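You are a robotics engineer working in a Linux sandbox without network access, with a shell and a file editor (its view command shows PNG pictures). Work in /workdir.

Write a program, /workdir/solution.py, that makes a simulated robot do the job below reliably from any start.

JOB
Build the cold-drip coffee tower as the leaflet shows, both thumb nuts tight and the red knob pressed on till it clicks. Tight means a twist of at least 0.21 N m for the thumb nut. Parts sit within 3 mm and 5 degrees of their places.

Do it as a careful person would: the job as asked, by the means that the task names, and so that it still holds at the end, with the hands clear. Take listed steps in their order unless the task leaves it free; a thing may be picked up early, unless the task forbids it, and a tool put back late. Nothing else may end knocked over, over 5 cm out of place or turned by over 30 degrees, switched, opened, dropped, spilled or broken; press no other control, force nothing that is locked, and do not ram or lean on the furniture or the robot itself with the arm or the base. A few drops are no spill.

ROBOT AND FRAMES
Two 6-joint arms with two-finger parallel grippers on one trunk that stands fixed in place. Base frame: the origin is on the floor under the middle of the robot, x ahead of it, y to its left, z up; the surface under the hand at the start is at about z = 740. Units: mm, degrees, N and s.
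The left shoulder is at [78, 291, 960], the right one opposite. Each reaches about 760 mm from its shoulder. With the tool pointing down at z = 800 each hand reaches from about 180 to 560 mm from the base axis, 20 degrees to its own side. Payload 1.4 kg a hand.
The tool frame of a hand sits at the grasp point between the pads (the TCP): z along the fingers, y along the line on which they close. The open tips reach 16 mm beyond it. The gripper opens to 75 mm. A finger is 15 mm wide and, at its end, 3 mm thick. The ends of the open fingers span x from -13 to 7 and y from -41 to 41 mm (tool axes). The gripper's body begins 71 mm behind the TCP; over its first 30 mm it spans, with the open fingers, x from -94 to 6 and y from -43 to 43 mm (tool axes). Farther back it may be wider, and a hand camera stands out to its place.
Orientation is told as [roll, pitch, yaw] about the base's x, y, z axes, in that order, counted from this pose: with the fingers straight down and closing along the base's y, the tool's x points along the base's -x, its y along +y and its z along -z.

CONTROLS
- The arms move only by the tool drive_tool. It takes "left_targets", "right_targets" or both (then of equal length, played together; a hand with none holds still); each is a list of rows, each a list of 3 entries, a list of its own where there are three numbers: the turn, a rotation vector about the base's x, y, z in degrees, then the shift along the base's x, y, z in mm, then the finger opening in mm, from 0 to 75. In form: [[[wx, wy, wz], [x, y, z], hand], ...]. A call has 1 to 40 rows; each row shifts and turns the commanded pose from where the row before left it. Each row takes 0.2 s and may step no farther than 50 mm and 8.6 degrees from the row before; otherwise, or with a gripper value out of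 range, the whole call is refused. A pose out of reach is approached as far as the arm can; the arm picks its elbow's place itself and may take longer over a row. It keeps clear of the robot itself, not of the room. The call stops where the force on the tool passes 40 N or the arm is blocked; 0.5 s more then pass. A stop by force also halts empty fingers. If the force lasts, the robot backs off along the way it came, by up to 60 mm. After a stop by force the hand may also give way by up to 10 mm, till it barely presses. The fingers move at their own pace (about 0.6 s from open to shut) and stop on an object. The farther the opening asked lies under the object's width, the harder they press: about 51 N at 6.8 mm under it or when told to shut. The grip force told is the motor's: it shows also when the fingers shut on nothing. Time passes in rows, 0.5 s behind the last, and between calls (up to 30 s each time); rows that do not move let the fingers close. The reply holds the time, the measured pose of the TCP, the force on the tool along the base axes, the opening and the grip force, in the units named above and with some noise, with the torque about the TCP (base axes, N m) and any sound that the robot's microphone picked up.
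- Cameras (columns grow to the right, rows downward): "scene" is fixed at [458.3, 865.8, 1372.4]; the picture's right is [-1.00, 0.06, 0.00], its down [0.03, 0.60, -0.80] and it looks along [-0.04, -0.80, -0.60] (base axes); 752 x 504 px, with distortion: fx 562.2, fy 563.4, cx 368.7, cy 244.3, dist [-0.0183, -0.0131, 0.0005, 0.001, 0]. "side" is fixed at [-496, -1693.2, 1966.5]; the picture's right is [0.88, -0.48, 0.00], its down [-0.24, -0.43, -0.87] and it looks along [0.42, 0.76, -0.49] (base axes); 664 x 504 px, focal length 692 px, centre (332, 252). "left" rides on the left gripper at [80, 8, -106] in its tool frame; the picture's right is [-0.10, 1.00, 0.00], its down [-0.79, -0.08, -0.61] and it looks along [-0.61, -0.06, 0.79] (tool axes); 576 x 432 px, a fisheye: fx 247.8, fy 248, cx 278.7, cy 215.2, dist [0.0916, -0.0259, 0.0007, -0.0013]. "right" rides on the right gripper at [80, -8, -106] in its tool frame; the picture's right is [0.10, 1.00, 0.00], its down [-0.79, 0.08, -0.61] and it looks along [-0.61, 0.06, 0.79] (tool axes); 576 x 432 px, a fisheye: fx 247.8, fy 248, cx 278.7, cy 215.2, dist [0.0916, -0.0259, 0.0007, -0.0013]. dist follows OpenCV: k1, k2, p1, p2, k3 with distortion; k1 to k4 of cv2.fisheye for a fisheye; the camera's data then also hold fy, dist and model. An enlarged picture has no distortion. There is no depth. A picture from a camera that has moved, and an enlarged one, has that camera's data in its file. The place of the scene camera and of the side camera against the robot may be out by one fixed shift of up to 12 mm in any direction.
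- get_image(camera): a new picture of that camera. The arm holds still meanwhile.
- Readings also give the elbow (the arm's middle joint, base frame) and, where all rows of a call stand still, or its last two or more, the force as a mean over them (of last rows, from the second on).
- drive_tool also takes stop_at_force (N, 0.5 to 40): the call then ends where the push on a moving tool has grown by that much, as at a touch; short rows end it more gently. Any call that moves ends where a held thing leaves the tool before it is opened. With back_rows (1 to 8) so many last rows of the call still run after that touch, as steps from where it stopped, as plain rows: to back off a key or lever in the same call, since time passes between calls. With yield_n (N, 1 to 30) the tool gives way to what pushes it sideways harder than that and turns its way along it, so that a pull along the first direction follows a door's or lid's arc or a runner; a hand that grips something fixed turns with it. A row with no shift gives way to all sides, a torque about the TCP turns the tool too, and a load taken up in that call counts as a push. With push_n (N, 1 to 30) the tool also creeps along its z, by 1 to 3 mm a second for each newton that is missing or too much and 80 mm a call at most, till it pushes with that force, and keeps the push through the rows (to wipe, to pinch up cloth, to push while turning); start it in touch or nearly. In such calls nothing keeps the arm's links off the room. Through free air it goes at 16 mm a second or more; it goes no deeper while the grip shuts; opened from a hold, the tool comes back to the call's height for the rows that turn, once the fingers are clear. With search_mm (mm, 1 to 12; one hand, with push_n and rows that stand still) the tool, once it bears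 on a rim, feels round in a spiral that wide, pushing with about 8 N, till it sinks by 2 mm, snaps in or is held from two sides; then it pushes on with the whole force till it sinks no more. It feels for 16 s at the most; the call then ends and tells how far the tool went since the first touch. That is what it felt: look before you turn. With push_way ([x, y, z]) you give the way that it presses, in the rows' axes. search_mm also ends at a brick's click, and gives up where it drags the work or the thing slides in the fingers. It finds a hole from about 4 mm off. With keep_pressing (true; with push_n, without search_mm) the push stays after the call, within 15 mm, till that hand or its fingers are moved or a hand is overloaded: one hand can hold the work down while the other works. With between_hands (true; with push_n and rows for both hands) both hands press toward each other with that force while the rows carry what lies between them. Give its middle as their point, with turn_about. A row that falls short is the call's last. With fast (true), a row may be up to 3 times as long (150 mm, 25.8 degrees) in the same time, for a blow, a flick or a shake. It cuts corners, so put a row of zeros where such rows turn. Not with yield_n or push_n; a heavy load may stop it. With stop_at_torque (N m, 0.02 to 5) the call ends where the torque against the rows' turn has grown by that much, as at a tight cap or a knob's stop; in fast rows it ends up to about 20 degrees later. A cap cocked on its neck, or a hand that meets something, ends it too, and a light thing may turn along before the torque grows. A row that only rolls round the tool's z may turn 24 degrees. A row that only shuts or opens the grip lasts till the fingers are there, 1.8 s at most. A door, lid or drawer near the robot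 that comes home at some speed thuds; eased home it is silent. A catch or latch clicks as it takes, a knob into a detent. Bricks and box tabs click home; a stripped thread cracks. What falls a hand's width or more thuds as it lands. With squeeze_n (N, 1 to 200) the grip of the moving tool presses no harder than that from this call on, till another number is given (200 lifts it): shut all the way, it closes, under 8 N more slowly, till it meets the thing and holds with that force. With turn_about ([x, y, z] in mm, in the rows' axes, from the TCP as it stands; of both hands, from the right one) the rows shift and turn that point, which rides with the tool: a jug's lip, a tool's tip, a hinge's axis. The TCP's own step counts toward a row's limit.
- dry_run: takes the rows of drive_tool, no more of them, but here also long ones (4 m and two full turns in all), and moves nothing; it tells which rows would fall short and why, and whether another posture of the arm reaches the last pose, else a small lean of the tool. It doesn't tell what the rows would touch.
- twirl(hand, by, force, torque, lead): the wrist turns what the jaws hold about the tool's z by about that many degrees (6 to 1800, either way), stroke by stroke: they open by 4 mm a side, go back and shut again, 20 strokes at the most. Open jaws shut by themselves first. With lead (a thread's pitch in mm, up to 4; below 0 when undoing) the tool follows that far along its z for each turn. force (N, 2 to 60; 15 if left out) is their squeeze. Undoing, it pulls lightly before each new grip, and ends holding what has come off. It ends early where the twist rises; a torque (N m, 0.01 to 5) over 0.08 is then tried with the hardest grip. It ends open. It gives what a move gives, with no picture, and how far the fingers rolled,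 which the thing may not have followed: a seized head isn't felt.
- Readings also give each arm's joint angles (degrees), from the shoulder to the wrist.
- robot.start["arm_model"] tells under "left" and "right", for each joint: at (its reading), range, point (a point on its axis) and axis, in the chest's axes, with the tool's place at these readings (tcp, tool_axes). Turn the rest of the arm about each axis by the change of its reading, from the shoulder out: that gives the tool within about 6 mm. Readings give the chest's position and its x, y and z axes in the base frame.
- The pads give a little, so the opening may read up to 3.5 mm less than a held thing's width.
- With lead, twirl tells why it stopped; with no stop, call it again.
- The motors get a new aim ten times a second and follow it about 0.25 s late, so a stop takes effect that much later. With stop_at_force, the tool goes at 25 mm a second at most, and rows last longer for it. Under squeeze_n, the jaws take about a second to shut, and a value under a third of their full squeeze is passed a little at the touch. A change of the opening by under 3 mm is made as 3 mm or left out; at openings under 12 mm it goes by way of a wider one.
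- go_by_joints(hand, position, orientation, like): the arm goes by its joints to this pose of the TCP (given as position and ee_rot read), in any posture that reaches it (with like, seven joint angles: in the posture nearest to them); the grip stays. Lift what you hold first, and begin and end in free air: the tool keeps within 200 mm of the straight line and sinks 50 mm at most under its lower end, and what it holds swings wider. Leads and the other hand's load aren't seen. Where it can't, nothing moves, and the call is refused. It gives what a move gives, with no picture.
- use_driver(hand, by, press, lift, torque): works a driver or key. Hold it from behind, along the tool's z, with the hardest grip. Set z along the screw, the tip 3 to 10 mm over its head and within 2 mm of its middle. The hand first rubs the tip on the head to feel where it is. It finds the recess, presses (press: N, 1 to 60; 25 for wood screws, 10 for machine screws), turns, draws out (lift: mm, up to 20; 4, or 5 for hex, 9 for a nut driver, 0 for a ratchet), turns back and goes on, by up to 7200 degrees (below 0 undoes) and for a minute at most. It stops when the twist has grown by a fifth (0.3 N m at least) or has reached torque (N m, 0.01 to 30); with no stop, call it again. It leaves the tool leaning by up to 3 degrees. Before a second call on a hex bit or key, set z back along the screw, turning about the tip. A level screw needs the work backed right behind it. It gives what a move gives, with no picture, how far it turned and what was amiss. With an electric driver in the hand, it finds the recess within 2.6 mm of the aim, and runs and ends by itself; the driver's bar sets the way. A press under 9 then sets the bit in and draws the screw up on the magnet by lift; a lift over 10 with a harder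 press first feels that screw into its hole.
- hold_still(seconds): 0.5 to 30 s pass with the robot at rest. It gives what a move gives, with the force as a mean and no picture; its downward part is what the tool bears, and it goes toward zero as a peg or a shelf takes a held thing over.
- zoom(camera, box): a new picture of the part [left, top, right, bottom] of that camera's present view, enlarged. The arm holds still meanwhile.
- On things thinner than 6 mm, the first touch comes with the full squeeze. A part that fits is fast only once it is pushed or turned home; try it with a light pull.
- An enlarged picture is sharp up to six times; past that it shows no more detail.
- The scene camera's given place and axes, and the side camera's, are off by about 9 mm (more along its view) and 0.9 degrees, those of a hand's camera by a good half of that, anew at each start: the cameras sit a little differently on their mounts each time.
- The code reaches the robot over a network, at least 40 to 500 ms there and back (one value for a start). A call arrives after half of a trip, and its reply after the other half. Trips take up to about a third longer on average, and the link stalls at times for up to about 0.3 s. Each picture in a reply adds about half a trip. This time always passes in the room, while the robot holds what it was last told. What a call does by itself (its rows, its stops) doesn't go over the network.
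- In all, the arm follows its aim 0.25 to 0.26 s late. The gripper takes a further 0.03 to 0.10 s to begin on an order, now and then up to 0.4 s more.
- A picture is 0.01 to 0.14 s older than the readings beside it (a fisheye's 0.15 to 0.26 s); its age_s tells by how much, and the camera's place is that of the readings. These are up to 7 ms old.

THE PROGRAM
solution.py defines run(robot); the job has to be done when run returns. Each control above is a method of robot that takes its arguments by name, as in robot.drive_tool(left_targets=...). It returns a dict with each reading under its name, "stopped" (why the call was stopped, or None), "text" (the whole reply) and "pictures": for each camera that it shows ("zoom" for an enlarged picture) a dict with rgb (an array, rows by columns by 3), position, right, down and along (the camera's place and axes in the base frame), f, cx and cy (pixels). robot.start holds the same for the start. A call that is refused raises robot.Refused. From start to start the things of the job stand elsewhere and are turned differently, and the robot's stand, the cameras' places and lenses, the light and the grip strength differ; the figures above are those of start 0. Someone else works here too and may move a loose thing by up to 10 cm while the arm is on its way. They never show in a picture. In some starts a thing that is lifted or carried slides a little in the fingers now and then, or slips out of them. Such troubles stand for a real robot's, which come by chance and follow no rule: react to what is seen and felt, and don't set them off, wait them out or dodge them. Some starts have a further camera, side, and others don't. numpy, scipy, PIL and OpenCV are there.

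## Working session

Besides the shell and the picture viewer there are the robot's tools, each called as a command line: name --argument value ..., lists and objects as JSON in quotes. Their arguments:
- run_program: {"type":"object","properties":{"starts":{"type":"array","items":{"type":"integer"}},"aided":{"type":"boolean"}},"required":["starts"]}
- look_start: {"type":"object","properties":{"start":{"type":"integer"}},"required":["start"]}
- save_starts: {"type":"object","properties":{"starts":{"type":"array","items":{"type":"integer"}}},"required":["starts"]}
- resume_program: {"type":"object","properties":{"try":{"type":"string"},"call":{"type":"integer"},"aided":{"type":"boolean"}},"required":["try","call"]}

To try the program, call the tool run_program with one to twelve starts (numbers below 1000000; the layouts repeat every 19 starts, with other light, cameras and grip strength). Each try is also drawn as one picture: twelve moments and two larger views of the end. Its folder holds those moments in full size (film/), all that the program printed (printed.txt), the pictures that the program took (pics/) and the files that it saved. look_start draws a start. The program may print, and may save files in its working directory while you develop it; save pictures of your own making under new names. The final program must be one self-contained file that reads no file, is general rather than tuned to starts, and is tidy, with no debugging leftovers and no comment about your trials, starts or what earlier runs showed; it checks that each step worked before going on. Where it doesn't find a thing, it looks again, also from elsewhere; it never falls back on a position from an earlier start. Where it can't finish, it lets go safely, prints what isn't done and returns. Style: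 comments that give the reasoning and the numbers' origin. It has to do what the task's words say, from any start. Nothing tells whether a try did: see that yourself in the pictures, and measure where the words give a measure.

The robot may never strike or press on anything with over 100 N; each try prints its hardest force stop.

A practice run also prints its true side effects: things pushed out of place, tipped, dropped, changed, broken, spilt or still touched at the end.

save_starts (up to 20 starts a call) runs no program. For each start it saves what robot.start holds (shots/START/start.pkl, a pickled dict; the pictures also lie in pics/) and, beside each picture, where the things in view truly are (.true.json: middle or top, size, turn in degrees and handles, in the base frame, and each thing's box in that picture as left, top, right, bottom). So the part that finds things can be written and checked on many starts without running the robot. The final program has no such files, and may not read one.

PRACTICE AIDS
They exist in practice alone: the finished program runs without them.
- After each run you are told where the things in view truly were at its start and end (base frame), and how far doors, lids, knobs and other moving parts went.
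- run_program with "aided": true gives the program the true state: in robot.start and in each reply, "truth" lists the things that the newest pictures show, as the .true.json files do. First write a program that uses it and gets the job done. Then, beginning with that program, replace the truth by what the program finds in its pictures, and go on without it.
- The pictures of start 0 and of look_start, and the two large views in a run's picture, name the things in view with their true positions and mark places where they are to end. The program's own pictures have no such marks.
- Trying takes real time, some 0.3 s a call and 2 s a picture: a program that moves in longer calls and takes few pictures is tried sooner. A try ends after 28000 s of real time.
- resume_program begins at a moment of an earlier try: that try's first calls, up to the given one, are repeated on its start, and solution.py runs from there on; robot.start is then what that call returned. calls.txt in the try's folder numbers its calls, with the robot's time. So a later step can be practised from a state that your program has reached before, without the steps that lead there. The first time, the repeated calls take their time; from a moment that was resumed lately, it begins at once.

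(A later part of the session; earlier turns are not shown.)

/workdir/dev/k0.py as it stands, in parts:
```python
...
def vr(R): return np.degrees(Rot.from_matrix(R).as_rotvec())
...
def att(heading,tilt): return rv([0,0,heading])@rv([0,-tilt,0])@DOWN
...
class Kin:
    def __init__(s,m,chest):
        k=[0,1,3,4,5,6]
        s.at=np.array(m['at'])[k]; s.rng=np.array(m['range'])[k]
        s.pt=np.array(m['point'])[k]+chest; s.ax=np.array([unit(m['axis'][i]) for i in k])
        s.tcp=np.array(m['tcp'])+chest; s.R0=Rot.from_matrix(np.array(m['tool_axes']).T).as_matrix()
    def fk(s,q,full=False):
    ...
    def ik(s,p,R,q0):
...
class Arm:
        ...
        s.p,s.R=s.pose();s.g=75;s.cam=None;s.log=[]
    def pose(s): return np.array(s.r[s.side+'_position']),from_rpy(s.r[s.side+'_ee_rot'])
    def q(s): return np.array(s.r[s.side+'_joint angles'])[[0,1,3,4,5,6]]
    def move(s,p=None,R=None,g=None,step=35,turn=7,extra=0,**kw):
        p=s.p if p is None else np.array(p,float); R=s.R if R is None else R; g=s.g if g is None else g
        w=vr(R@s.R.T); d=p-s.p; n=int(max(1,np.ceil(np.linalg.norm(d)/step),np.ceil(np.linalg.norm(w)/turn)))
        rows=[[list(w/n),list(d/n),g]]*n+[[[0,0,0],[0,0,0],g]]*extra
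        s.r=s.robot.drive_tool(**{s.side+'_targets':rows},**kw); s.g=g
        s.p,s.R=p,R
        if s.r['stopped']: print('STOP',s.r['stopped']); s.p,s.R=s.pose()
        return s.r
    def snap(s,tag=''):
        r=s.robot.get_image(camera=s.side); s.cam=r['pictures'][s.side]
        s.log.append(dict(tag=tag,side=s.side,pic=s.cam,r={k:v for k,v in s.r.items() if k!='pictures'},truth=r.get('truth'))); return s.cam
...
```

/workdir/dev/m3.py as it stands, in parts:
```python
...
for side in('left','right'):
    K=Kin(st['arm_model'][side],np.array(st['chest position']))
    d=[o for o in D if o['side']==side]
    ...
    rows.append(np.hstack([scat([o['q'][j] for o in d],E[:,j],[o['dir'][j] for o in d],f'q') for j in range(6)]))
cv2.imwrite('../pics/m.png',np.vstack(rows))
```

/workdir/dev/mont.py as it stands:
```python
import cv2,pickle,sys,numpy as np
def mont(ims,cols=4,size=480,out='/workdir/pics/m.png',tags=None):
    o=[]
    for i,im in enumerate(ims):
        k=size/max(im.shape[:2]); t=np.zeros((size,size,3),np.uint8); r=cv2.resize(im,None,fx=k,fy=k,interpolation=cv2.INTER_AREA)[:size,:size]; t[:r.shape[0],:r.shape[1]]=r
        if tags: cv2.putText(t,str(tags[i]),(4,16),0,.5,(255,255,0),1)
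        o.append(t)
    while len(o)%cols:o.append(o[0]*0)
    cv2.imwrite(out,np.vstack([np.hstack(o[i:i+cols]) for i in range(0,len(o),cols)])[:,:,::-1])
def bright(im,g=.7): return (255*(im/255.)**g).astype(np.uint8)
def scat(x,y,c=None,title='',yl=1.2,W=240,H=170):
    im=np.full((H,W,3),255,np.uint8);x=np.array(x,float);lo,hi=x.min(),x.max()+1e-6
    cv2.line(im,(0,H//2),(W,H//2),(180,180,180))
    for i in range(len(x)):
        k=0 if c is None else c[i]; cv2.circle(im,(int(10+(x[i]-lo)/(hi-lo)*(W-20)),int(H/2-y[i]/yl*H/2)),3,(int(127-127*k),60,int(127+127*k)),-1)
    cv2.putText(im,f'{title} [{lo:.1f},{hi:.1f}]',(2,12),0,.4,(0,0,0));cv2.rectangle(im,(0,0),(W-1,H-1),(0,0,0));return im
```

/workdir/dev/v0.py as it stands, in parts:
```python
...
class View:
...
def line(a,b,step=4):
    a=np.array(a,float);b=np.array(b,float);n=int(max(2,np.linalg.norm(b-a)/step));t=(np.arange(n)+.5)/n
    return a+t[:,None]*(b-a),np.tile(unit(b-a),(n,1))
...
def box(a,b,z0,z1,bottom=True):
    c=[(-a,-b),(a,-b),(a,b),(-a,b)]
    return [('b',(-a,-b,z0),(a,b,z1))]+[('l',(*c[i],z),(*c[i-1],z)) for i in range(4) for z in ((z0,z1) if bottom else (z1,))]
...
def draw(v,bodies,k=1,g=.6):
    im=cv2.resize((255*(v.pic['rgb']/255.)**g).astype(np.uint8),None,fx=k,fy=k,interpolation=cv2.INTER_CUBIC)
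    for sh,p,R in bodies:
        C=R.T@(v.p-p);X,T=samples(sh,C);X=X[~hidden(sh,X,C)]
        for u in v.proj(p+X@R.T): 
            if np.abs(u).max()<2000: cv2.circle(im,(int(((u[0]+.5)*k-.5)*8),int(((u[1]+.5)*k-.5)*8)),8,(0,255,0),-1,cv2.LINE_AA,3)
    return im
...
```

View /workdir/pics/m.png

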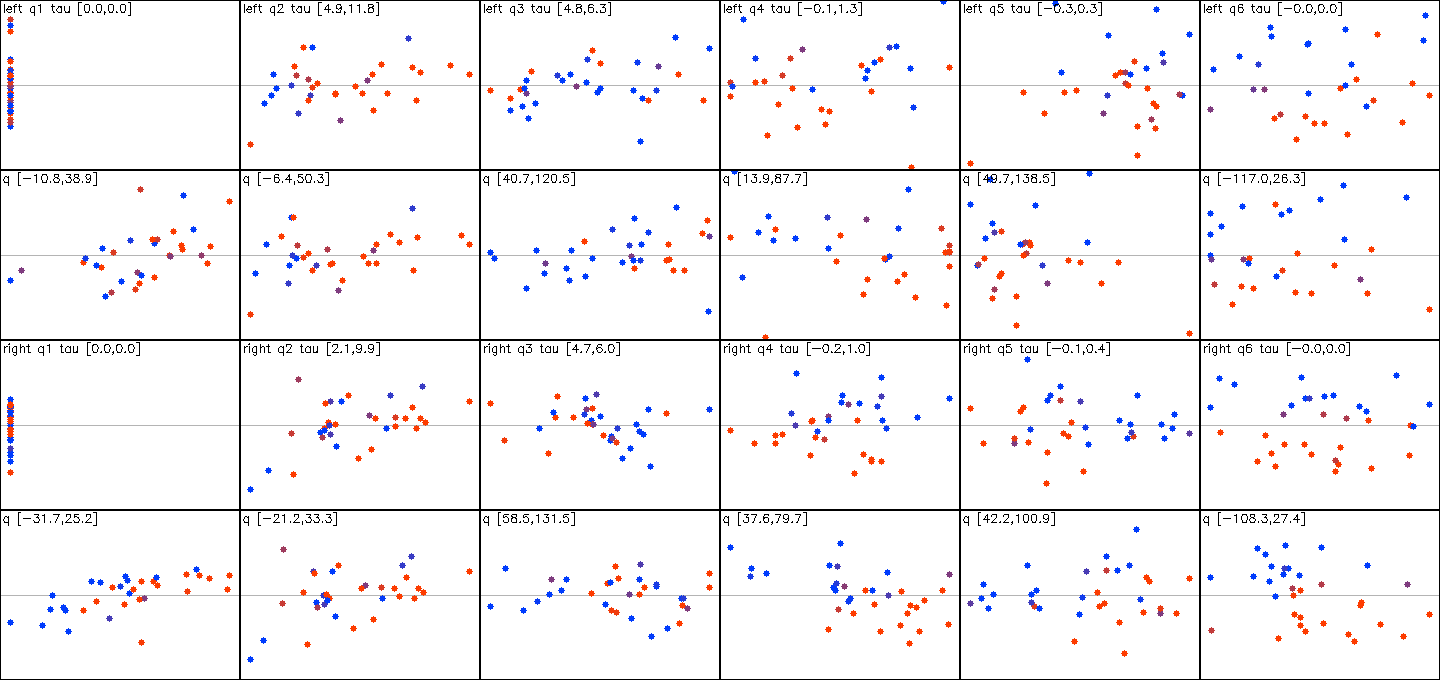

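```bash
cd /workdir
cd dev; cat > o1.py <<'EOF'
from k0 import *; from mont import *
def ortho(pic,z,k=.5):
    y,x=np.meshgrid(np.arange(700,-700,-1/k),np.arange(950,-150,-1/k)); X=np.c_[x.ravel(),y.ravel(),x.ravel()*0+z]
    R=Rot.from_matrix(np.array([pic['right'],pic['down'],pic['along']])).as_matrix()
    K=np.array([[pic['f'],0,pic['cx']],[0,pic.get('fy',pic['f']),pic['cy']],[0,0,1]])
    c=(X-pic['position'])@R.T;u=c[:,:2]/c[:,2:];r2=(u*u).sum(1)[:,None];d=pic.get('dist',[0,0]);u=u*(1+d[0]*r2+d[1]*np.minimum(r2,1)**2)*[K[0,0],K[1,1]]+K[:2,2]
    u=u.reshape(*x.shape,2).astype(np.float32);im=cv2.remap(bright(pic['rgb']),u[...,0],u[...,1],1)
    for a in range(-100,950,100): cv2.line(im,(0,int((950-a)*k)),(2000,int((950-a)*k)),(0,200,0));cv2.putText(im,str(a),(0,int((950-a)*k)),0,.4,(0,0,255))
    for a in range(-600,700,100): cv2.line(im,(int((700-a)*k),0),(int((700-a)*k),2000),(0,200,0));cv2.putText(im,str(a),(int((700-a)*k),12),0,.4,(0,0,255))
    return im
ims=[]
for s,z in((0,740),(5,740),(7,740),(17,740),(8,740),(13,740)):
    st=pickle.load(open(f'../shots/{s}/start.pkl','rb'));ims.append(ortho(st['pictures']['scene'],z,.45))
cv2.imwrite('../pics/m.png',np.vstack([np.hstack(ims[:3]),np.hstack(ims[3:])])[:,:,::-1])
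EOF
python3 o1.py
```

```text
(no output)
```

View /workdir/pics/m.png

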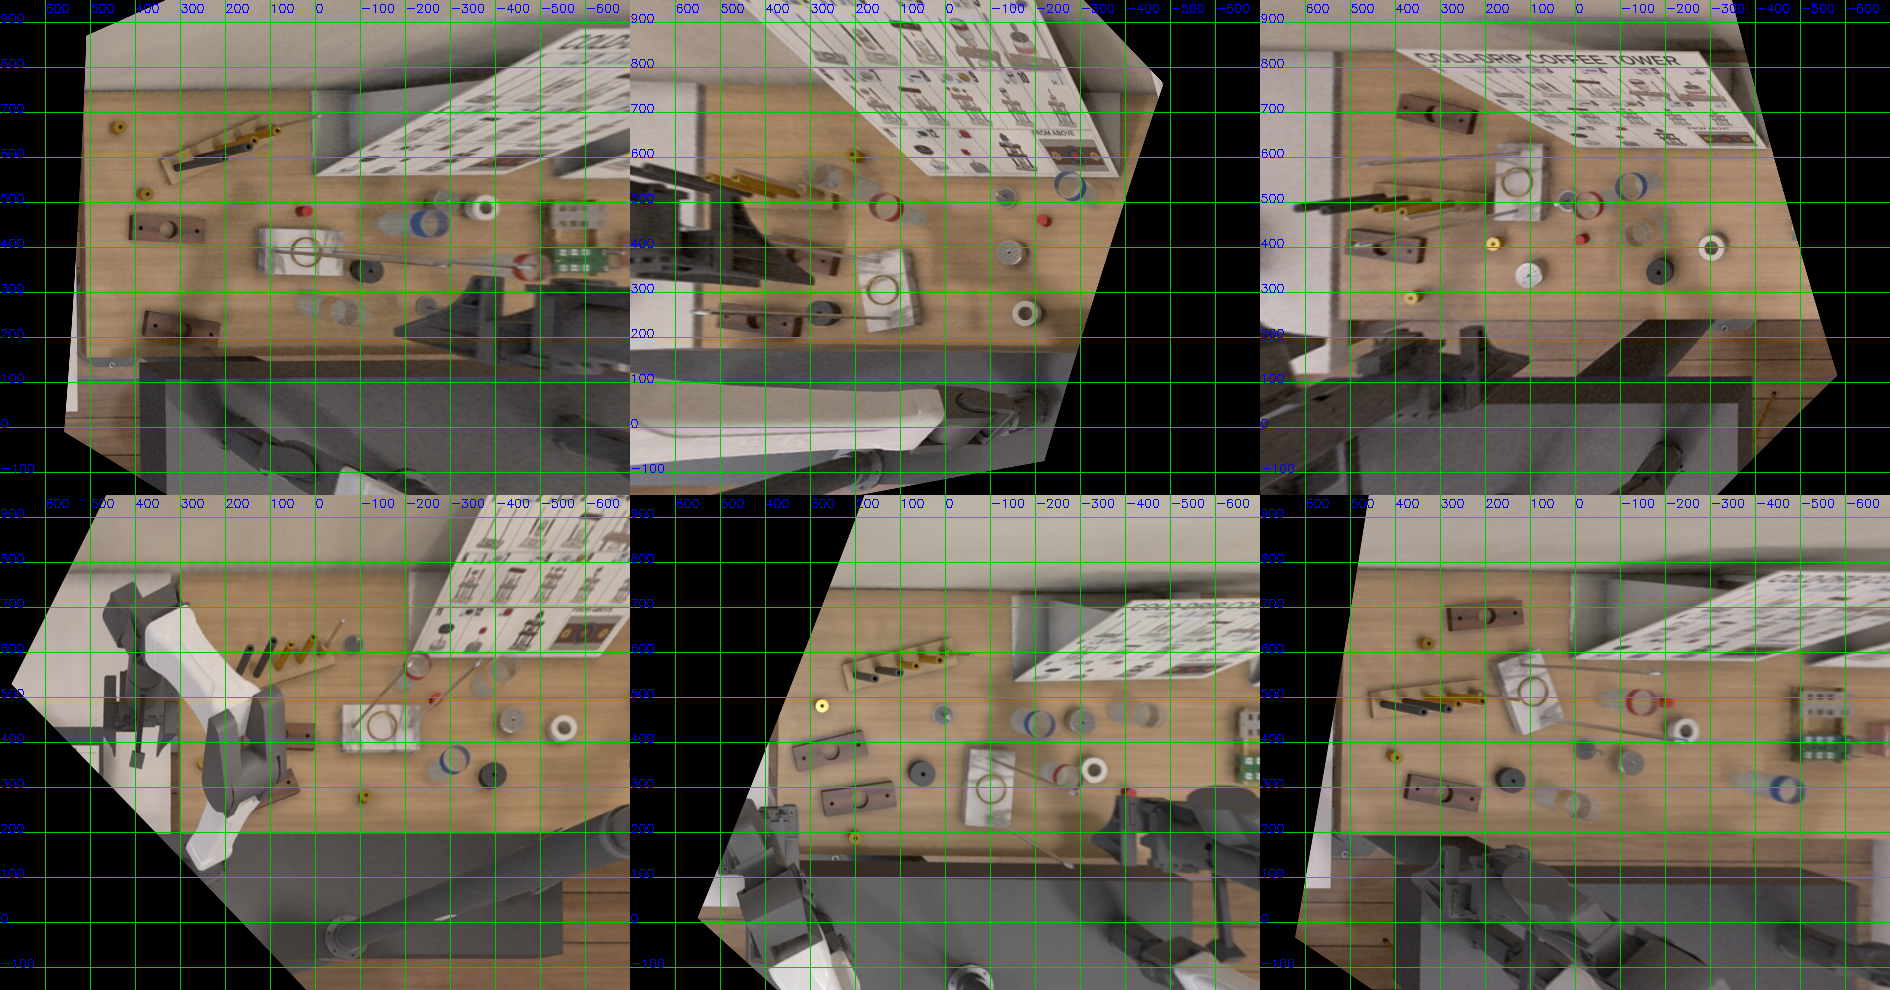

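```bash
cd /workdir
cat > solution.py <<'EOF'
import sys; sys.path.insert(0,'/workdir/dev')
from k0 import *
def run(robot):
    R=Arm(robot,'right');L=Arm(robot,'left')
    def pr(tag,a=L):
        r=a.r;s=a.side;print(tag,r['t'],r[s+'_position'],r[s+'_ee_rot'],r[s+'_contact_force'],r[s+'_grip_width'],r['stopped'],[(k,v) for k,v in r.items() if 'short' in k or 'sound' in k])
    def raw(rows,**kw):
        L.r=robot.drive_tool(left_targets=rows,**kw)
    Z=[[0,0,0],[0,0,0],0]
    L.move([320,400,1000],att(0,0),g=0); L.move([320,450,790],att(0,0),extra=2); pr('above')
    raw([[[0,0,0],[0,0,-10],0]]*6,stop_at_force=6); pr('touch')
    raw([Z]*3); pr('zero')
    raw([[[0,0,0],[0,0,20],0]]+[Z]*3); pr('up20')
    raw([[[0,0,0],[0,0,-10],0]]*3+[Z]*3); pr('down30')
    raw([[[0,0,0],[0,0,-10],0]]*1+[Z]*3); pr('down10')
    raw([[[0,0,0],[0,0,20],0]]*2+[Z]*3); pr('up40')
    raw([[[0,0,0],[0,0,25],0]]*6+[Z]*3); pr('up150')
    raw([[[0,0,0],[30,0,0],0]]*8+[Z]*3); pr('x+240')
    raw([[[0,0,0],[-30,0,0],0]]*8+[Z]*3); pr('x-240')
    L.p,L.R=L.pose(); L.move([330,300,950],att(0,20),extra=3); pr('home')
    # self-collision probes
    out=[];rng=np.random.default_rng(0);p0,R0=L.pose()
    R.move([300,-330,1000],att(0,10),extra=2)
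    while len(out)<260:
        p=np.array([rng.uniform(170,400),rng.uniform(-120,420),rng.uniform(757,1000)]);Rm=att(rng.uniform(-130,70),rng.uniform(0,75))
        q,e=L.kin.ik(p,Rm,L.q())
        if e>.1 or np.any(q<L.kin.rng[:,0]+4) or np.any(q>L.kin.rng[:,1]-4): continue
        r=robot.dry_run(left_targets=[[list(vr(Rm@R0.T)),list(p-p0),0]]); out.append((p,Rm,q,r['text']))
    import collections,re
    for k,v in collections.Counter(re.sub(r'[-\d.]+','#',o[3]) for o in out).most_common(12): print(v,k)
    pickle.dump(out,open('probe.pkl','wb'))
    L.move([300,250,1000],att(-80,10),g=75,extra=6);L.snap();L.move([300,330,1000],att(-60,-10),extra=6);L.snap()
    pickle.dump(L.log,open('log.pkl','wb'))
EOF
```

```text
(no output)
```

run_program --starts '[0]' --aided true

```text
start 0: the program ran to its end; ended at 64 s after 277 calls; force stops 0; side effects: none; picture: runs/008_start0/film.png
truly, at the start (base frame, mm): dripper base middle [381.0, 41.0, 852.0], turned -92.0 degrees; long spacer middle [570.0, 311.0, 800.0], turned -67.0 degrees; short spacer middle [609.0, 219.0, 785.0], turned -67.0 degrees; walnut shelf middle [433.0, 332.0, 746.0], turned -93.0 degrees; long spacer middle [589.0, 265.0, 800.0], turned -67.0 degrees; short spacer middle [628.0, 173.0, 785.0], turned -67.0 degrees; walnut shelf middle [212.0, 304.0, 746.0], turned 80.0 degrees; coffee carafe middle [263.0, 16.0, 777.0], turned 3.0 degrees; filter cup middle [350.0, -361.0, 773.0], turned -100.0 degrees; mesh filter middle [255.0, -249.0, 754.0], turned -115.0 degrees; shower disc middle [488.0, -273.0, 748.0], turned -101.0 degrees; seat collar middle [476.0, -358.0, 748.0], turned -3.0 degrees; water reservoir middle [442.0, -139.0, 779.0], turned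 -32.0 degrees; valve rod middle [648.0, 127.0, 799.0], turned -67.0 degrees; reservoir lid middle [339.0, -104.0, 748.0], turned 123.0 degrees; thumb nut middle [660.0, 437.0, 747.0], turned 158.0 degrees
truly, at the end (base frame, mm): dripper base middle [381.0, 41.0, 852.0], turned -92.0 degrees; long spacer middle [570.0, 311.0, 800.0], turned -67.0 degrees; short spacer middle [609.0, 219.0, 785.0], turned -67.0 degrees; walnut shelf middle [433.0, 332.0, 746.0], turned -93.0 degrees; long spacer middle [589.0, 265.0, 800.0], turned -67.0 degrees; short spacer middle [628.0, 173.0, 785.0], turned -67.0 degrees; walnut shelf middle [212.0, 304.0, 746.0], turned 80.0 degrees; coffee carafe middle [263.0, 16.0, 777.0], turned 3.0 degrees; filter cup middle [350.0, -361.0, 773.0], turned -100.0 degrees; mesh filter middle [255.0, -249.0, 754.0], turned -115.0 degrees; shower disc middle [488.0, -273.0, 748.0], turned -101.0 degrees; seat collar middle [476.0, -358.0, 748.0], turned -3.0 degrees; water reservoir middle [442.0, -139.0, 779.0], turned -32.0 degrees; valve rod middle [648.0, 127.0, 799.0], turned -67.0 degrees; reservoir lid middle [339.0, -104.0, 748.0], turned 123.0 degrees; thumb nut middle [660.0, 437.0, 747.0], turned 158.0 degrees
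above 4.4 [320.8, 450.8, 790.1] [0.2, 0.3, 0.4] [-0.1, -0.5, 0.1] 0.0 None []
touch 6.9 [318.0, 449.3, 755.8] [0.1, 0.7, 0.3] [1.6, 0.6, 2.9] 0.0 stopped in row 5 (left hand): the force on the tool changed by as much as was asked; the commanded pose now lies on the row's line, as far along as the tool got []
zero 8.2 [317.9, 449.7, 755.8] [0.1, 0.7, 0.4] [-1.5, -0.8, 0.6] 0.0 None []
up20 9.6 [320.5, 449.8, 775.1] [0.2, 0.3, 0.3] [1.2, 0.6, -0.6] 0.0 None []
down30 11.5 [316.5, 448.0, 754.3] [-0.1, 1.2, 0.1] [0.4, -1.2, 19.9] 0.0 None []
down10 12.9 [311.8, 446.6, 750.1] [-0.4, 2.7, 0.2] [1.3, -2.0, 34.1] 0.0 None []
up40 14.6 [319.1, 449.0, 775.7] [0.5, 0.2, 0.2] [-0.5, 0.1, -0.5] 0.0 None []
up150 17.0 [320.4, 451.3, 923.6] [0.4, 0.2, 0.2] [0.4, -0.3, -2.0] 0.0 None []
x+240 18.8 [477.0, 454.1, 925.2] [0.7, -0.9, -0.4] [-3.3, -1.2, -0.5] 0.0 None []
x-240 21.6 [233.0, 448.7, 925.2] [0.2, 0.6, 0.4] [1.4, 0.6, 0.4] 0.0 None []
home 24.0 [330.6, 302.9, 949.7] [-0.3, -20.1, -0.8] [-0.9, 0.5, 0.0] 0.0 None []
229 every row is in reach
26 left hand would fall short: row # (row #: the arm would meet the robot's body; short by # mm and # degrees; no clear posture reaches the last pose from here; it does with the tool turned by [#, #, #] degrees about the base axes)
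4 left hand would fall short: row # (row #: the arm would meet the robot's body; short by # mm and # degrees; no clear posture reaches the last pose from here)
1 left hand would fall short: row # (row #: the arm would meet the robot's body; short by # mm and # degrees; another posture of the arm reaches the last pose)
```

```bash
cd /workdir; head -c 2500 runs/008*/printed.txt; cd dev; cat > o2.py <<'EOF'
from v0 import *; from mont import *
# platform outline: overlay a guess in the scene and side pictures of several starts
ims=[]
for s,c in((0,'scene'),(7,'scene'),(17,'scene'),(0,'side'),(12,'scene'),(4,'scene')):
    st=pickle.load(open(f'../shots/{s}/start.pkl','rb'));v=View(st['pictures'][c])
    sh=box(140,400,830,893)+[('t',0,30,893,1400,-70,0)]
    ims.append(draw(v,[(sh,np.array([20.,0,0]),np.eye(3))])[:,150:654])
mont(ims,3,504)
EOF
python3 o2.py
```

```text
above 4.4 [320.8, 450.8, 790.1] [0.2, 0.3, 0.4] [-0.1, -0.5, 0.1] 0.0 None []
touch 6.9 [318.0, 449.3, 755.8] [0.1, 0.7, 0.3] [1.6, 0.6, 2.9] 0.0 stopped in row 5 (left hand): the force on the tool changed by as much as was asked; the commanded pose now lies on the row's line, as far along as the tool got []
zero 8.2 [317.9, 449.7, 755.8] [0.1, 0.7, 0.4] [-1.5, -0.8, 0.6] 0.0 None []
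up20 9.6 [320.5, 449.8, 775.1] [0.2, 0.3, 0.3] [1.2, 0.6, -0.6] 0.0 None []
down30 11.5 [316.5, 448.0, 754.3] [-0.1, 1.2, 0.1] [0.4, -1.2, 19.9] 0.0 None []
down10 12.9 [311.8, 446.6, 750.1] [-0.4, 2.7, 0.2] [1.3, -2.0, 34.1] 0.0 None []
up40 14.6 [319.1, 449.0, 775.7] [0.5, 0.2, 0.2] [-0.5, 0.1, -0.5] 0.0 None []
up150 17.0 [320.4, 451.3, 923.6] [0.4, 0.2, 0.2] [0.4, -0.3, -2.0] 0.0 None []
x+240 18.8 [477.0, 454.1, 925.2] [0.7, -0.9, -0.4] [-3.3, -1.2, -0.5] 0.0 None []
x-240 21.6 [233.0, 448.7, 925.2] [0.2, 0.6, 0.4] [1.4, 0.6, 0.4] 0.0 None []
home 24.0 [330.6, 302.9, 949.7] [-0.3, -20.1, -0.8] [-0.9, 0.5, 0.0] 0.0 None []
229 every row is in reach
26 left hand would fall short: row # (row #: the arm would meet the robot's body; short by # mm and # degrees; no clear posture reaches the last pose from here; it does with the tool turned by [#, #, #] degrees about the base axes)
4 left hand would fall short: row # (row #: the arm would meet the robot's body; short by # mm and # degrees; no clear posture reaches the last pose from here)
1 left hand would fall short: row # (row #: the arm would meet the robot's body; short by # mm and # degrees; another posture of the arm reaches the last pose)
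```

View /workdir/pics/m.png

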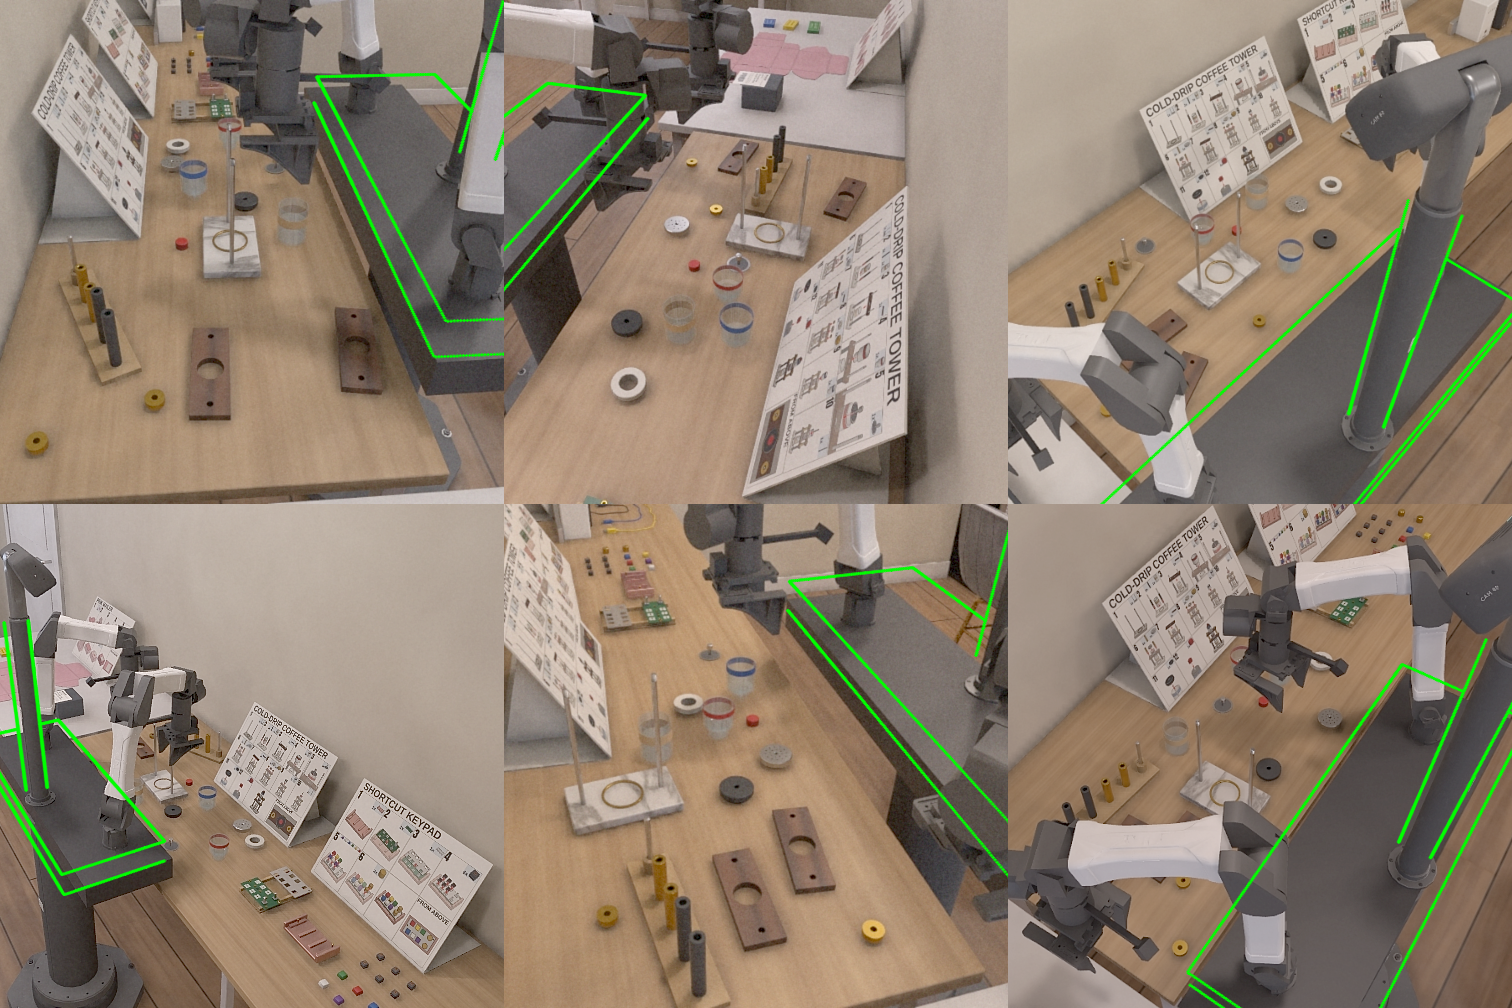

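```bash
mkdir -p /workdir/dev/src; cd /workdir
cd dev/src
cat > 00_head.py <<'EOF'
"""Build the cold-drip coffee tower in the order of its leaflet."""
import itertools

import cv2
import numpy as np
from scipy.sparse.csgraph import dijkstra
from scipy.spatial import ConvexHull, cKDTree

TABLE = 740.0       # height of the work top, from the task


class Trouble(Exception):
    """A step did not work out."""

EOF
cat > 10_geometry.py <<'EOF'

# ---------------------------------------------------------------------------
# Geometry. Poses are 4 x 4 matrices; lengths are in mm and angles in degrees.
# ---------------------------------------------------------------------------

def rot(vector):
    return cv2.Rodrigues(np.radians(np.asarray(vector, float)))[0]


def rotvec(R):
    sine = np.array([R[2, 1] - R[1, 2], R[0, 2] - R[2, 0], R[1, 0] - R[0, 1]]) / 2
    size, cosine = np.linalg.norm(sine), (np.trace(R) - 1) / 2
    if size < 1e-4 and cosine < 0:
        return np.degrees(cv2.Rodrigues(np.ascontiguousarray(R))[0].ravel())
    return np.degrees(sine * (np.arctan2(size, cosine) / size if size > 1e-12 else 1))


def pose(place=(0, 0, 0), R=None):
    T = np.eye(4)
    T[:3, 3] = place
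    if R is not None:
        T[:3, :3] = R
    return T


def upright(x, y, yaw=0, z=TABLE):
    return pose((x, y, z), rot((0, 0, yaw)))


def inverse(T):
    return pose(-T[:3, :3].T @ T[:3, 3], T[:3, :3].T)


def carry(T, points):
    return np.asarray(points, float) @ T[:3, :3].T + T[:3, 3]


def nudged(T, twist):
    """T shifted and turned by six numbers given in its own axes."""
    return T @ pose(twist[:3], rot(twist[3:]))


def twist_between(A, B):
    D = inverse(A) @ B
    return np.r_[D[:3, 3], rotvec(D[:3, :3])]


def shifted(T, shift):
    return pose(T[:3, 3] + shift, T[:3, :3])


def raised(T, height):
    return shifted(T, (0, 0, height))


def gap(A, B):
    """Distance and angle between two poses."""
    twist = twist_between(A, B)
    return np.linalg.norm(twist[:3]), np.linalg.norm(twist[3:])


def between(A, B, step, turn):
    """Evenly spaced poses after A up to B, at most step mm and turn degrees apart."""
    count = int(max(1, *np.ceil(np.divide(gap(A, B), (step, turn)))))
    return [nudged(A, twist_between(A, B) * (i + 1) / count) for i in range(count)]


def unit(vector):
    return np.asarray(vector, float) / np.linalg.norm(vector)


def yaw_of(T):
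    return np.degrees(np.arctan2(T[1, 0], T[0, 0]))


def lean_of(T):
    return np.degrees(np.arccos(np.clip(T[2, 2], -1, 1)))


def wrapped(angle, period=360):
    return (angle + period / 2) % period - period / 2


DOWN = np.diag([-1.0, 1.0, -1.0])       # the tool's axes at roll = pitch = yaw = 0


def attitude(heading, tilt):
    """Tool axes with level jaws, the fingers tilted from straight down toward the heading."""
    return rot((0, 0, heading)) @ rot((0, -tilt, 0)) @ DOWN


def rectangle(x0, x1, y0, y1, *heights):
    return [(x, y, z) for z in heights for x, y in ((x0, y0), (x1, y0), (x1, y1), (x0, y1))]


def ring(radius, z, x=0.0, count=12):
    angle = np.arange(count) * 2 * np.pi / count
    return np.c_[x + radius * np.cos(angle), radius * np.sin(angle), np.full(count, float(z))]


class Hull:
    """A convex solid, kept as its corners and its bounding planes."""

    def __init__(self, corners):
        self.corners = np.asarray(corners, float)
        self.planes = np.unique(ConvexHull(self.corners).equations.round(5), axis=0)

    def distance(self, points):
        """Negative inside; never more than the true distance outside."""
        return (points @ self.planes[:, :3].T + self.planes[:, 3]).max(axis=-1)

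    def hides(self, points, eye, swell):
        """Which sight lines from the points to the eye pass through the swollen solid."""
        start = points @ self.planes[:, :3].T + self.planes[:, 3] - swell
        slope = (eye - points) @ self.planes[:, :3].T
        slope[np.abs(slope) < 1e-9] = 1e-9
        enter = np.where(slope < 0, -start / slope, 0).max(axis=1)
        leave = np.where(slope > 0, -start / slope, 1).min(axis=1)
        return np.maximum(enter, 0) < np.minimum(leave, 1)


class Tube:
    """An upright hollow cylinder on the x axis of its part."""

    def __init__(self, bore, radius, z0, z1, x=0.0):
        self.bore, self.radius, self.z0, self.z1, self.x = bore, radius, z0, z1, x

    def hides(self, points, eye, swell):
        way = eye - points
        way[np.abs(way) < 1e-9] = 1e-9
        ends = (np.array([[self.z0 - swell], [self.z1 + swell]]) - points[:, 2]) / way[:, 2]
        first, last = np.maximum(ends.min(axis=0), 0), np.minimum(ends.max(axis=0), 1)
        start, way = points[:, :2] - (self.x, 0), way[:, :2]
        nearest = np.clip(-(start * way).sum(axis=1) / (way * way).sum(axis=1), first, last)
        reach = [np.linalg.norm(start + t[:, None] * way, axis=1) for t in (nearest, first, last)]
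        return ((first < last) & (reach[0] < self.radius + swell)
                & (np.maximum(reach[1], reach[2]) > self.bore - swell))

    def outline(self, eye):
        """The two lines along which the wall turns away from the eye."""
        across = eye[:2] - (self.x, 0)
        distance = np.linalg.norm(across)
        if self.z1 - self.z0 < 5 or distance < self.radius + 1:
            return []
        angles = np.arctan2(across[1], across[0]) + np.arccos(self.radius / distance) * np.array([1, -1])
        feet = np.c_[self.x + self.radius * np.cos(angles), self.radius * np.sin(angles)]
        return [((*foot, self.z0 + 1), (*foot, self.z1 - 1)) for foot in feet]

    def balls(self):
        """Rows of x, y, z and radius that stand for the solid in clearance checks."""
        if self.radius < 10:
            heights = np.linspace(self.z0 + 2, self.z1 - 2, int((self.z1 - self.z0) / 6) + 2)
            return np.array([(self.x, 0, z, self.radius) for z in heights])
        heights = np.linspace(self.z0, self.z1, int((self.z1 - self.z0) / 10) + 2)
        points = [ring(self.radius, z, self.x, int(self.radius * 0.8)) for z in heights]
        points += [ring(r, self.z1, self.x, int(r * 0.7) + 1) for r in np.arange(self.radius - 9, self.bore, -9)]
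        return np.pad(np.vstack(points), ((0, 0), (0, 1)))

EOF
cat > 20_shapes.py <<'EOF'

# ---------------------------------------------------------------------------
# The things of the job. Sizes were measured in close-up pictures; each part's
# origin is the middle of its foot.
# ---------------------------------------------------------------------------

class Shape:
    """What a part looks like (circles, lines), what it hides (solids) and the room it takes."""

    def __init__(self, tubes=(), circles=(), lines=(), slab=None, glass=(), hulls=()):
        self.tubes = [Tube(*tube) for tube in tubes]
        self.circles, self.lines = list(circles), list(lines)
        self.solids = self.tubes + list(hulls)
        balls = [tube.balls() for tube in self.tubes + [Tube(*tube) for tube in glass]]
        if slab:
            length, width, height = slab
            corners = rectangle(-length / 2, length / 2, -width / 2, width / 2, 0, height)
            self.solids.append(Hull(corners))
            self.lines += [(corners[z + i], corners[z + (i + 1) % 4]) for z in (0, 4) for i in range(4)]
            balls.append([(x, y, height - 2, 2) for x in np.linspace(2 - length / 2, length / 2 - 2, length // 10)
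                          for y in np.linspace(2 - width / 2, width / 2 - 2, width // 10 + 1)])
        self.balls = np.vstack(balls) if balls else np.zeros((0, 4))
        self.height = max([tube[3] for tube in (*tubes, *glass)] + [slab[2] if slab else 0])
        self.radius = max(np.hypot(self.balls[:, 0], self.balls[:, 1]) + self.balls[:, 3], default=0)

    def edges(self, eye, step):
        """Points about step mm apart on the edges that the eye sees, and their directions."""
        points, ways = [], []
        for radius, z, *x in self.circles:
            count = int(max(10, 2 * np.pi * radius / step))
            points.append(ring(radius, z, *x, count=count))
            ways.append(np.cross((0, 0, 1), ring(1, 0, count=count)))
        for a, b in self.lines + [line for tube in self.tubes for line in tube.outline(eye)]:
            way = np.subtract(b, a)
            count = int(max(2, np.linalg.norm(way) / step))
            points.append(a + np.outer((np.arange(count) + 0.5) / count, way))
            ways.append(np.tile(unit(way), (count, 1)))
        points, ways = np.vstack(points), np.vstack(ways)
        seen = ~self.hides(points, eye, -0.15)
        return points[seen], ways[seen]

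    def hides(self, points, eye, swell):
        hidden = np.zeros(len(points), bool)
        for solid in self.solids:
            hidden |= solid.hides(points, eye, swell)
        return hidden


def cap(spigot, bore):
    """A 56 mm flange on a 7 mm spigot, with 1 mm chamfers: shower disc, collar and lid."""
    return Shape(tubes=[(bore, 28, 7, 16), (bore + 1, 27, 16, 17), (bore, spigot, 0, 7)],
                 circles=[(28, 7), (28, 16), (27, 17), (bore + 1, 17), (bore, 16), (spigot, 1)])


def vessel(neck, shoulder, height, band):
    """Clear glass shows too faintly to measure; its coloured band is what the cameras use."""
    return Shape(tubes=[(28.1, 28.5, *band)], circles=[(28.5, z) for z in band],
                 glass=[(neck - 3, neck, 0, shoulder), (25, 28, shoulder, height)])


def spacer(height):
    return Shape(tubes=[(4.6, 9, 0, height)], circles=[(9, 0), (9, height), (5, height)])


SLAB, ROD, ROD_TOP = 14, 60, 223    # the base: slab thickness, rods from the middle, their height
LEAFLET_TOP = (170, 243)            # an A3 sheet leans back this far and stands this high
RACK_SLOTS = {"valve": 100, "short 1": 50, "short 2": 0, "long 1": -50, "long 2": -100}

SHAPES = {
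    "base": Shape(slab=(170, 100, SLAB), tubes=[(0, 4, SLAB, ROD_TOP, x) for x in (-ROD, ROD)],
                  circles=[(33, SLAB + 2), (29.5, SLAB + 2)] + [(3.5, ROD_TOP, x) for x in (-ROD, ROD)]),
    "shelf": Shape(slab=(160, 56, 12), circles=[(20, 12), (5, 12, -ROD), (5, 12, ROD)]),
    "long": spacer(100),
    "short": spacer(70),
    "carafe": vessel(28, 5, 74, (42, 58)),
    "cup": vessel(19.5, 24, 66, (54, 64)),
    "reservoir": vessel(14, 18, 78, (64, 76)),
    "mesh": Shape(tubes=[(0, 24, 0, 3), (0, 2.5, 3, 18), (0, 6, 18, 28)],
                  circles=[(24, 3), (20, 3), (6, 18), (5.7, 28)]),
    "disc": cap(24.5, 3),
    "collar": cap(19.5, 15),
    "lid": cap(24.5, 4.8),
    "nut": Shape(tubes=[(4.5, 14, 4, 14), (4.5, 9, 0, 4)], circles=[(14, 14), (14, 4), (4.5, 14)]),
    "valve": Shape(tubes=[(0, 4, 0, 98)], circles=[(3.5, 98)]),
    "knob": Shape(tubes=[(0, 12, 0, 13)], circles=[(12, 13), (12, 0)]),
    "rack": Shape(slab=(250, 50, 10), tubes=[(4, 11, 10, 30, RACK_SLOTS["valve"])],
                  circles=[(11, 30, RACK_SLOTS["valve"])]),
    "leaflet": Shape(lines=[((0, -210, 2), (0, 210, 2))]
                     + [((LEAFLET_TOP[0], -210, LEAFLET_TOP[1]), (LEAFLET_TOP[0], 210, LEAFLET_TOP[1]))]
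                     + [((0, y, 2), (LEAFLET_TOP[0], y, LEAFLET_TOP[1])) for y in (-210, 210)]),
}

# The hand in tool axes, from the task's figures and from pictures by the other hand.
# A finger's rows give z, its back edge's x and its thickness; its front edge is at x = 7.
FINGER = [(16, -5, 3), (0, -22, 7), (-20, -42, 14), (-35, -60, 20), (-47, -95, 26), (-62, -95, 26)]
HOUSING = [Hull(rectangle(-95, 7, -46, 46, -57, -82)),
           Hull(np.vstack([ring(31, z, -44, 8) for z in (-80, -195)])),     # motors
           Hull(rectangle(-95, -70, -17, 17, -80, -107)),
           Hull(rectangle(-15, 75, -12, 12, -110, -122))]                   # camera stalk
CAMERA_BOX = Hull(rectangle(72, 102, -20, 20, -100, -130))
FINGER_HULLS = {side: [Hull([corner for z, back, thick in rows
                             for corner in rectangle(back, 7, 0, side * thick, z)])
                       for rows in (FINGER[:2], FINGER[1:4], FINGER[3:])] for side in (1, -1)}


def hand_solids(opening):
    """The hand's convex pieces, each with its shift along the tool's y."""
    return ([(hull, side * opening / 2) for side, hulls in FINGER_HULLS.items() for hull in hulls]
            + [(hull, 0) for hull in HOUSING])

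EOF
cat > 30_chain.py <<'EOF'

# ---------------------------------------------------------------------------
# Kinematics and the running estimate
# ---------------------------------------------------------------------------

class Chain:
    """Closed-form kinematics of one arm, set up from robot.start["arm_model"].

    Its six angles are: swivel about the vertical, three pitches (shoulder, elbow, wrist)
    and the wrist's sideways bend and roll. Each differs from a joint reading only by a
    sign and a constant.
    """

    def __init__(self, model, chest):
        joints = [0, 1, 3, 4, 5, 6]     # the third of the seven readings is a dummy
        points, axes = np.array(model["point"])[joints] + chest, np.array(model["axis"])[joints]
        tool = pose(np.add(model["tcp"], chest), rot(rotvec(np.array(model["tool_axes"]).T)))
        wrist = points[5] + axes[5] * ((points[4] - points[5]) @ axes[5])   # the last two axes meet here
        self.foot = np.r_[points[0, :2], points[1, 2]]
        self.shoulder = np.linalg.norm(points[1] - self.foot)
        self.links = np.linalg.norm(np.diff([*points[1:4], wrist], axis=0), axis=1)
        self.wrist = carry(inverse(tool), wrist)
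        self.start = tool
        sense = np.sign([axes[0, 2], 1, 1, 1, axes[4] @ np.cross(axes[3], tool[:3, 2]), axes[5] @ tool[:3, 2]])
        ranges = np.array(model["range"])[joints] - np.array(model["at"])[joints, None]
        self.low, self.high = np.sort(self.angles(tool)[0][:, None] + sense[:, None] * ranges, axis=1).T

    def angles(self, T):
        """The angles for a tool pose, and by how many mm the arm could stretch farther."""
        wrist = carry(T, self.wrist) - self.foot
        swivel = np.degrees(np.arctan2(wrist[1], wrist[0]))
        R = rot((0, 0, -swivel)) @ T[:3, :3]
        pitch = np.arctan2(R[0, 2], R[2, 2]) % (2 * np.pi)
        upper, fore, last = self.links
        out = np.hypot(wrist[0], wrist[1]) - self.shoulder - last * np.sin(pitch)
        up = wrist[2] - last * np.cos(pitch)
        elbow = np.arccos(np.clip((out ** 2 + up ** 2 - upper ** 2 - fore ** 2) / (2 * upper * fore), -1, 1))
        shoulder = np.arctan2(out, up) - np.arctan2(fore * np.sin(elbow), upper + fore * np.cos(elbow))
        rest = [shoulder, elbow, pitch - shoulder - elbow, -np.arcsin(R[1, 2]), np.arctan2(R[1, 0], R[1, 1])]
        return np.r_[swivel, np.degrees(rest)], upper + fore - np.hypot(out, up)

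    def joints(self, angles):
        """The places of shoulder, elbow, wrist pitch joint and wrist centre."""
        swivel, pitches = np.radians(angles[0]), np.radians(np.cumsum(angles[1:4]))
        out = self.shoulder + np.cumsum(np.r_[0, self.links * np.sin(pitches)])
        up = np.cumsum(np.r_[0, self.links * np.cos(pitches)])
        return self.foot + np.c_[out * np.cos(swivel), out * np.sin(swivel), up]

    def tool(self, angles):
        R = (rot((0, 0, angles[0])) @ rot((0, angles[1:4].sum(), 0))
             @ rot((angles[4], 0, 0)) @ rot((0, 0, angles[5])))
        return pose(self.joints(angles)[3] - R @ self.wrist, R)

    def balls(self, angles):
        """Rows of x, y, z and radius that cover the links and the wrist's side motor."""
        shoulder, elbow, pitch, wrist = self.joints(angles)
        side = rot((0, 0, angles[0])) @ rot((0, angles[1:4].sum(), 0)) @ (-1, 0, 0)
        centres = [*np.linspace(shoulder, elbow, 5), *np.linspace(elbow, pitch, 6)[1:],
                   wrist + 55 * side, pitch + 40 * side, wrist]
        return np.c_[centres, [50, 40, 40, 40, 55, 45, 40, 40, 40, 45, 42, 35, 36]]


class Belief:
    """One Gaussian over every unknown: the errors of arms and cameras, and the parts' places."""

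    def __init__(self):
        self.mean, self.cov = np.zeros(0), np.zeros((0, 0))

    def add(self, sigma):
        slot = len(self.mean) + np.arange(len(sigma))
        self.mean, self.cov = np.pad(self.mean, (0, len(slot))), np.pad(self.cov, (0, len(slot)))
        self.loosen(slot, sigma)
        return slot

    def loosen(self, slot, sigma):
        self.cov[slot, slot] += np.square(sigma)

    def fade(self, slot, keep, sigma):
        """Keep only a share of what is known about these unknowns; sigma is their natural spread."""
        keep = np.broadcast_to(keep, len(slot))
        self.mean[slot] *= keep
        self.cov[slot] *= keep[:, None]
        self.cov[:, slot] *= keep
        self.loosen(slot, np.sqrt(1 - keep ** 2) * sigma)

    def slopes(self, function, slots):
        """How the pose function(mean) moves, in its own axes, with each unknown."""
        centre, slopes = function(self.mean), np.zeros((6, len(self.mean)))
        for i in slots:
            mean = self.mean.copy()
            mean[i] += 0.01
            slopes[:, i] = twist_between(centre, function(mean)) / 0.01
        return slopes


class Body:
    """A thing that rests on the table, in a hand or on the tower (its parent)."""

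    def __init__(self, belief, name):
        self.belief, self.name, self.kind = belief, name, name.split()[0]
        self.shape = SHAPES[self.kind]
        self.slot = belief.add(np.ones(6))
        self.parent = self.rest = None

    def put(self, parent, rest, sigma):
        self.parent, self.rest = parent, rest
        self.belief.fade(self.slot, 0.0, np.array(sigma))

    def relative(self, mean=None):
        return nudged(self.rest, (self.belief.mean if mean is None else mean)[self.slot])

    def pose(self, mean=None):
        return self.parent.pose(mean) @ self.relative(mean) if self.parent else self.relative(mean)

    def slots(self):
        return np.r_[self.slot, self.parent.slots()] if self.parent else self.slot

    def balls(self, T=None):
        return np.c_[carry(self.pose() if T is None else T, self.shape.balls[:, :3]), self.shape.balls[:, 3]]

EOF
cd ..; cat > build.py <<'EOF'
import glob,sys
src=''.join(open(f).read() for f in sorted(glob.glob('/workdir/dev/src/*.py'))).rstrip()+'\n'
open('/workdir/dev/lib.py','w').write(src)
if len(sys.argv)>1: open('/workdir/solution.py','w').write(src)
EOF
python3 build.py; cat > t1.py <<'EOF'
from lib import *; import pickle, k0
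np.set_printoptions(precision=2,suppress=True,linewidth=160)
st=pickle.load(open('../shots/0/start.pkl','rb'))
for s in('right','left'):
    c=Chain(st['arm_model'][s],st['chest position']);print(c.foot,c.shoulder,c.links,c.wrist,c.low,c.high,c.angles(c.start),gap(c.tool(c.angles(c.start)[0]),c.start))
P=pickle.load(open('../runs/008_start0/probe.pkl','rb'))
plat=Hull(rectangle(-100,160,-430,430,780,850))
def boxd(X,lo,hi): 
    d=np.maximum(lo-X,X-hi);return np.linalg.norm(np.maximum(d,0),axis=1)+np.minimum(d.max(1),0)
rows=[]
for p,R,q,txt in P:
    T=pose(p,R);g,_=c.angles(T);assert gap(c.tool(g),T)[0]<.3
    lo,hi=np.array([-100,-430,780]),np.array([160,430,850])
    hand=np.vstack([h.corners+(0,y,0) for h,y in hand_solids(0)]);b=c.balls(g)[5:]
    own=lambda X:(np.hypot(X[:,0]-60,X[:,1]-300)-45+np.maximum(0,X[:,2]-1000))
    rows.append(('body' in txt,boxd(carry(T,hand),lo,hi).min(),boxd(carry(T,[[86,0,-114]]),lo,hi).min(),(boxd(b[:,:3],lo,hi)-b[:,3]).min(),own(carry(T,np.vstack([hand,CAMERA_BOX.corners]))).min(),g[2]))
rows=np.array(rows);o=np.argsort(rows[:,1:5].min(1));print(rows[o][14:56].round().astype(int).tolist());print(rows[o][56:][rows[o][56:,0]>0])
EOF
python3 t1.py
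```

```text
[  59.9 -299.9  959.9] 20.014244927051323 [264.02 252.27  74.01] [ -44.02    2.9  -166.33] [-147.99  -88.21  -11.49  -74.98  -89.18 -119.45] [173.01 117.79 161.51 101.02  86.82 116.55] (array([31.27, 15.96, 75.21, 87.7 , -1.59, 29.34]), np.float64(107.20233348130404)) (np.float64(2.842170943040401e-14), np.float64(1.9727661658981123e-14))
[ 59.9 300.1 959.9] 19.992248497855364 [263.97 252.29  74.02] [ -43.94    1.34 -166.31] [-173.    -87.95  -11.83  -73.98  -88.5  -118.4 ] [148.   118.05 161.17 102.02  87.5  117.6 ] (array([-25.85,   6.88,  80.98,  91.93,  -0.1 , -25.85]), np.float64(123.56568667927758)) (np.float64(6.355287432313019e-14), np.float64(1.5623444808222747e-14))
[[1, -12, 0, 60, 63, 147], [1, -11, 90, 64, 87, 142], [1, -9, 54, 90, 63, 144], [1, 2, -4, 93, 108, 144], [1, -3, 60, 116, 6, 148], [1, -2, 6, 45, 265, 118], [1, -1, 6, 56, 90, 150], [0, 30, 95, 137, -1, 137], [1, 18, 14, 105, 0, 157], [0, 15, 65, 115, 0, 141], [1, 2, 2, 93, 223, 103], [1, 12, 4, 107, 143, 144], [0, 4, 59, 94, 91, 137], [1, 11, 4, 104, 125, 139], [1, 19, 47, 122, 6, 142], [0, 12, 118, 122, 118, 129], [1, 77, 71, 171, 13, 147], [1, 20, 15, 107, 81, 146], [1, 119, 110, 204, 18, 137], [1, 21, 18, 115, 62, 151], [0, 18, 30, 32, 204, 132], [1, 20, 25, 93, 205, 113], [0, 20, 21, 49, 157, 140], [0, 23, 26, 83, 165, 122], [0, 23, 142, 176, 251, 86], [0, 55, 49, 145, 23, 148], [0, 28, 24, 119, 169, 123], [0, 25, 39, 126, 250, 99], [0, 129, 121, 217, 25, 137], [0, 37, 37, 114, 26, 139], [0, 26, 31, 105, 267, 97], [0, 28, 48, 109, 65, 140], [0, 28, 92, 146, 172, 99], [0, 44, 33, 135, 89, 141], [0, 104, 152, 234, 33, 121], [0, 33, 150, 177, 261, 58], [0, 34, 34, 102, 209, 119], [0, 45, 35, 138, 135, 124], [0, 36, 50, 44, 137, 141], [0, 39, 49, 145, 213, 113], [0, 65, 88, 150, 40, 129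], [0, 40, 159, 117, 118, 128]]
[]
```

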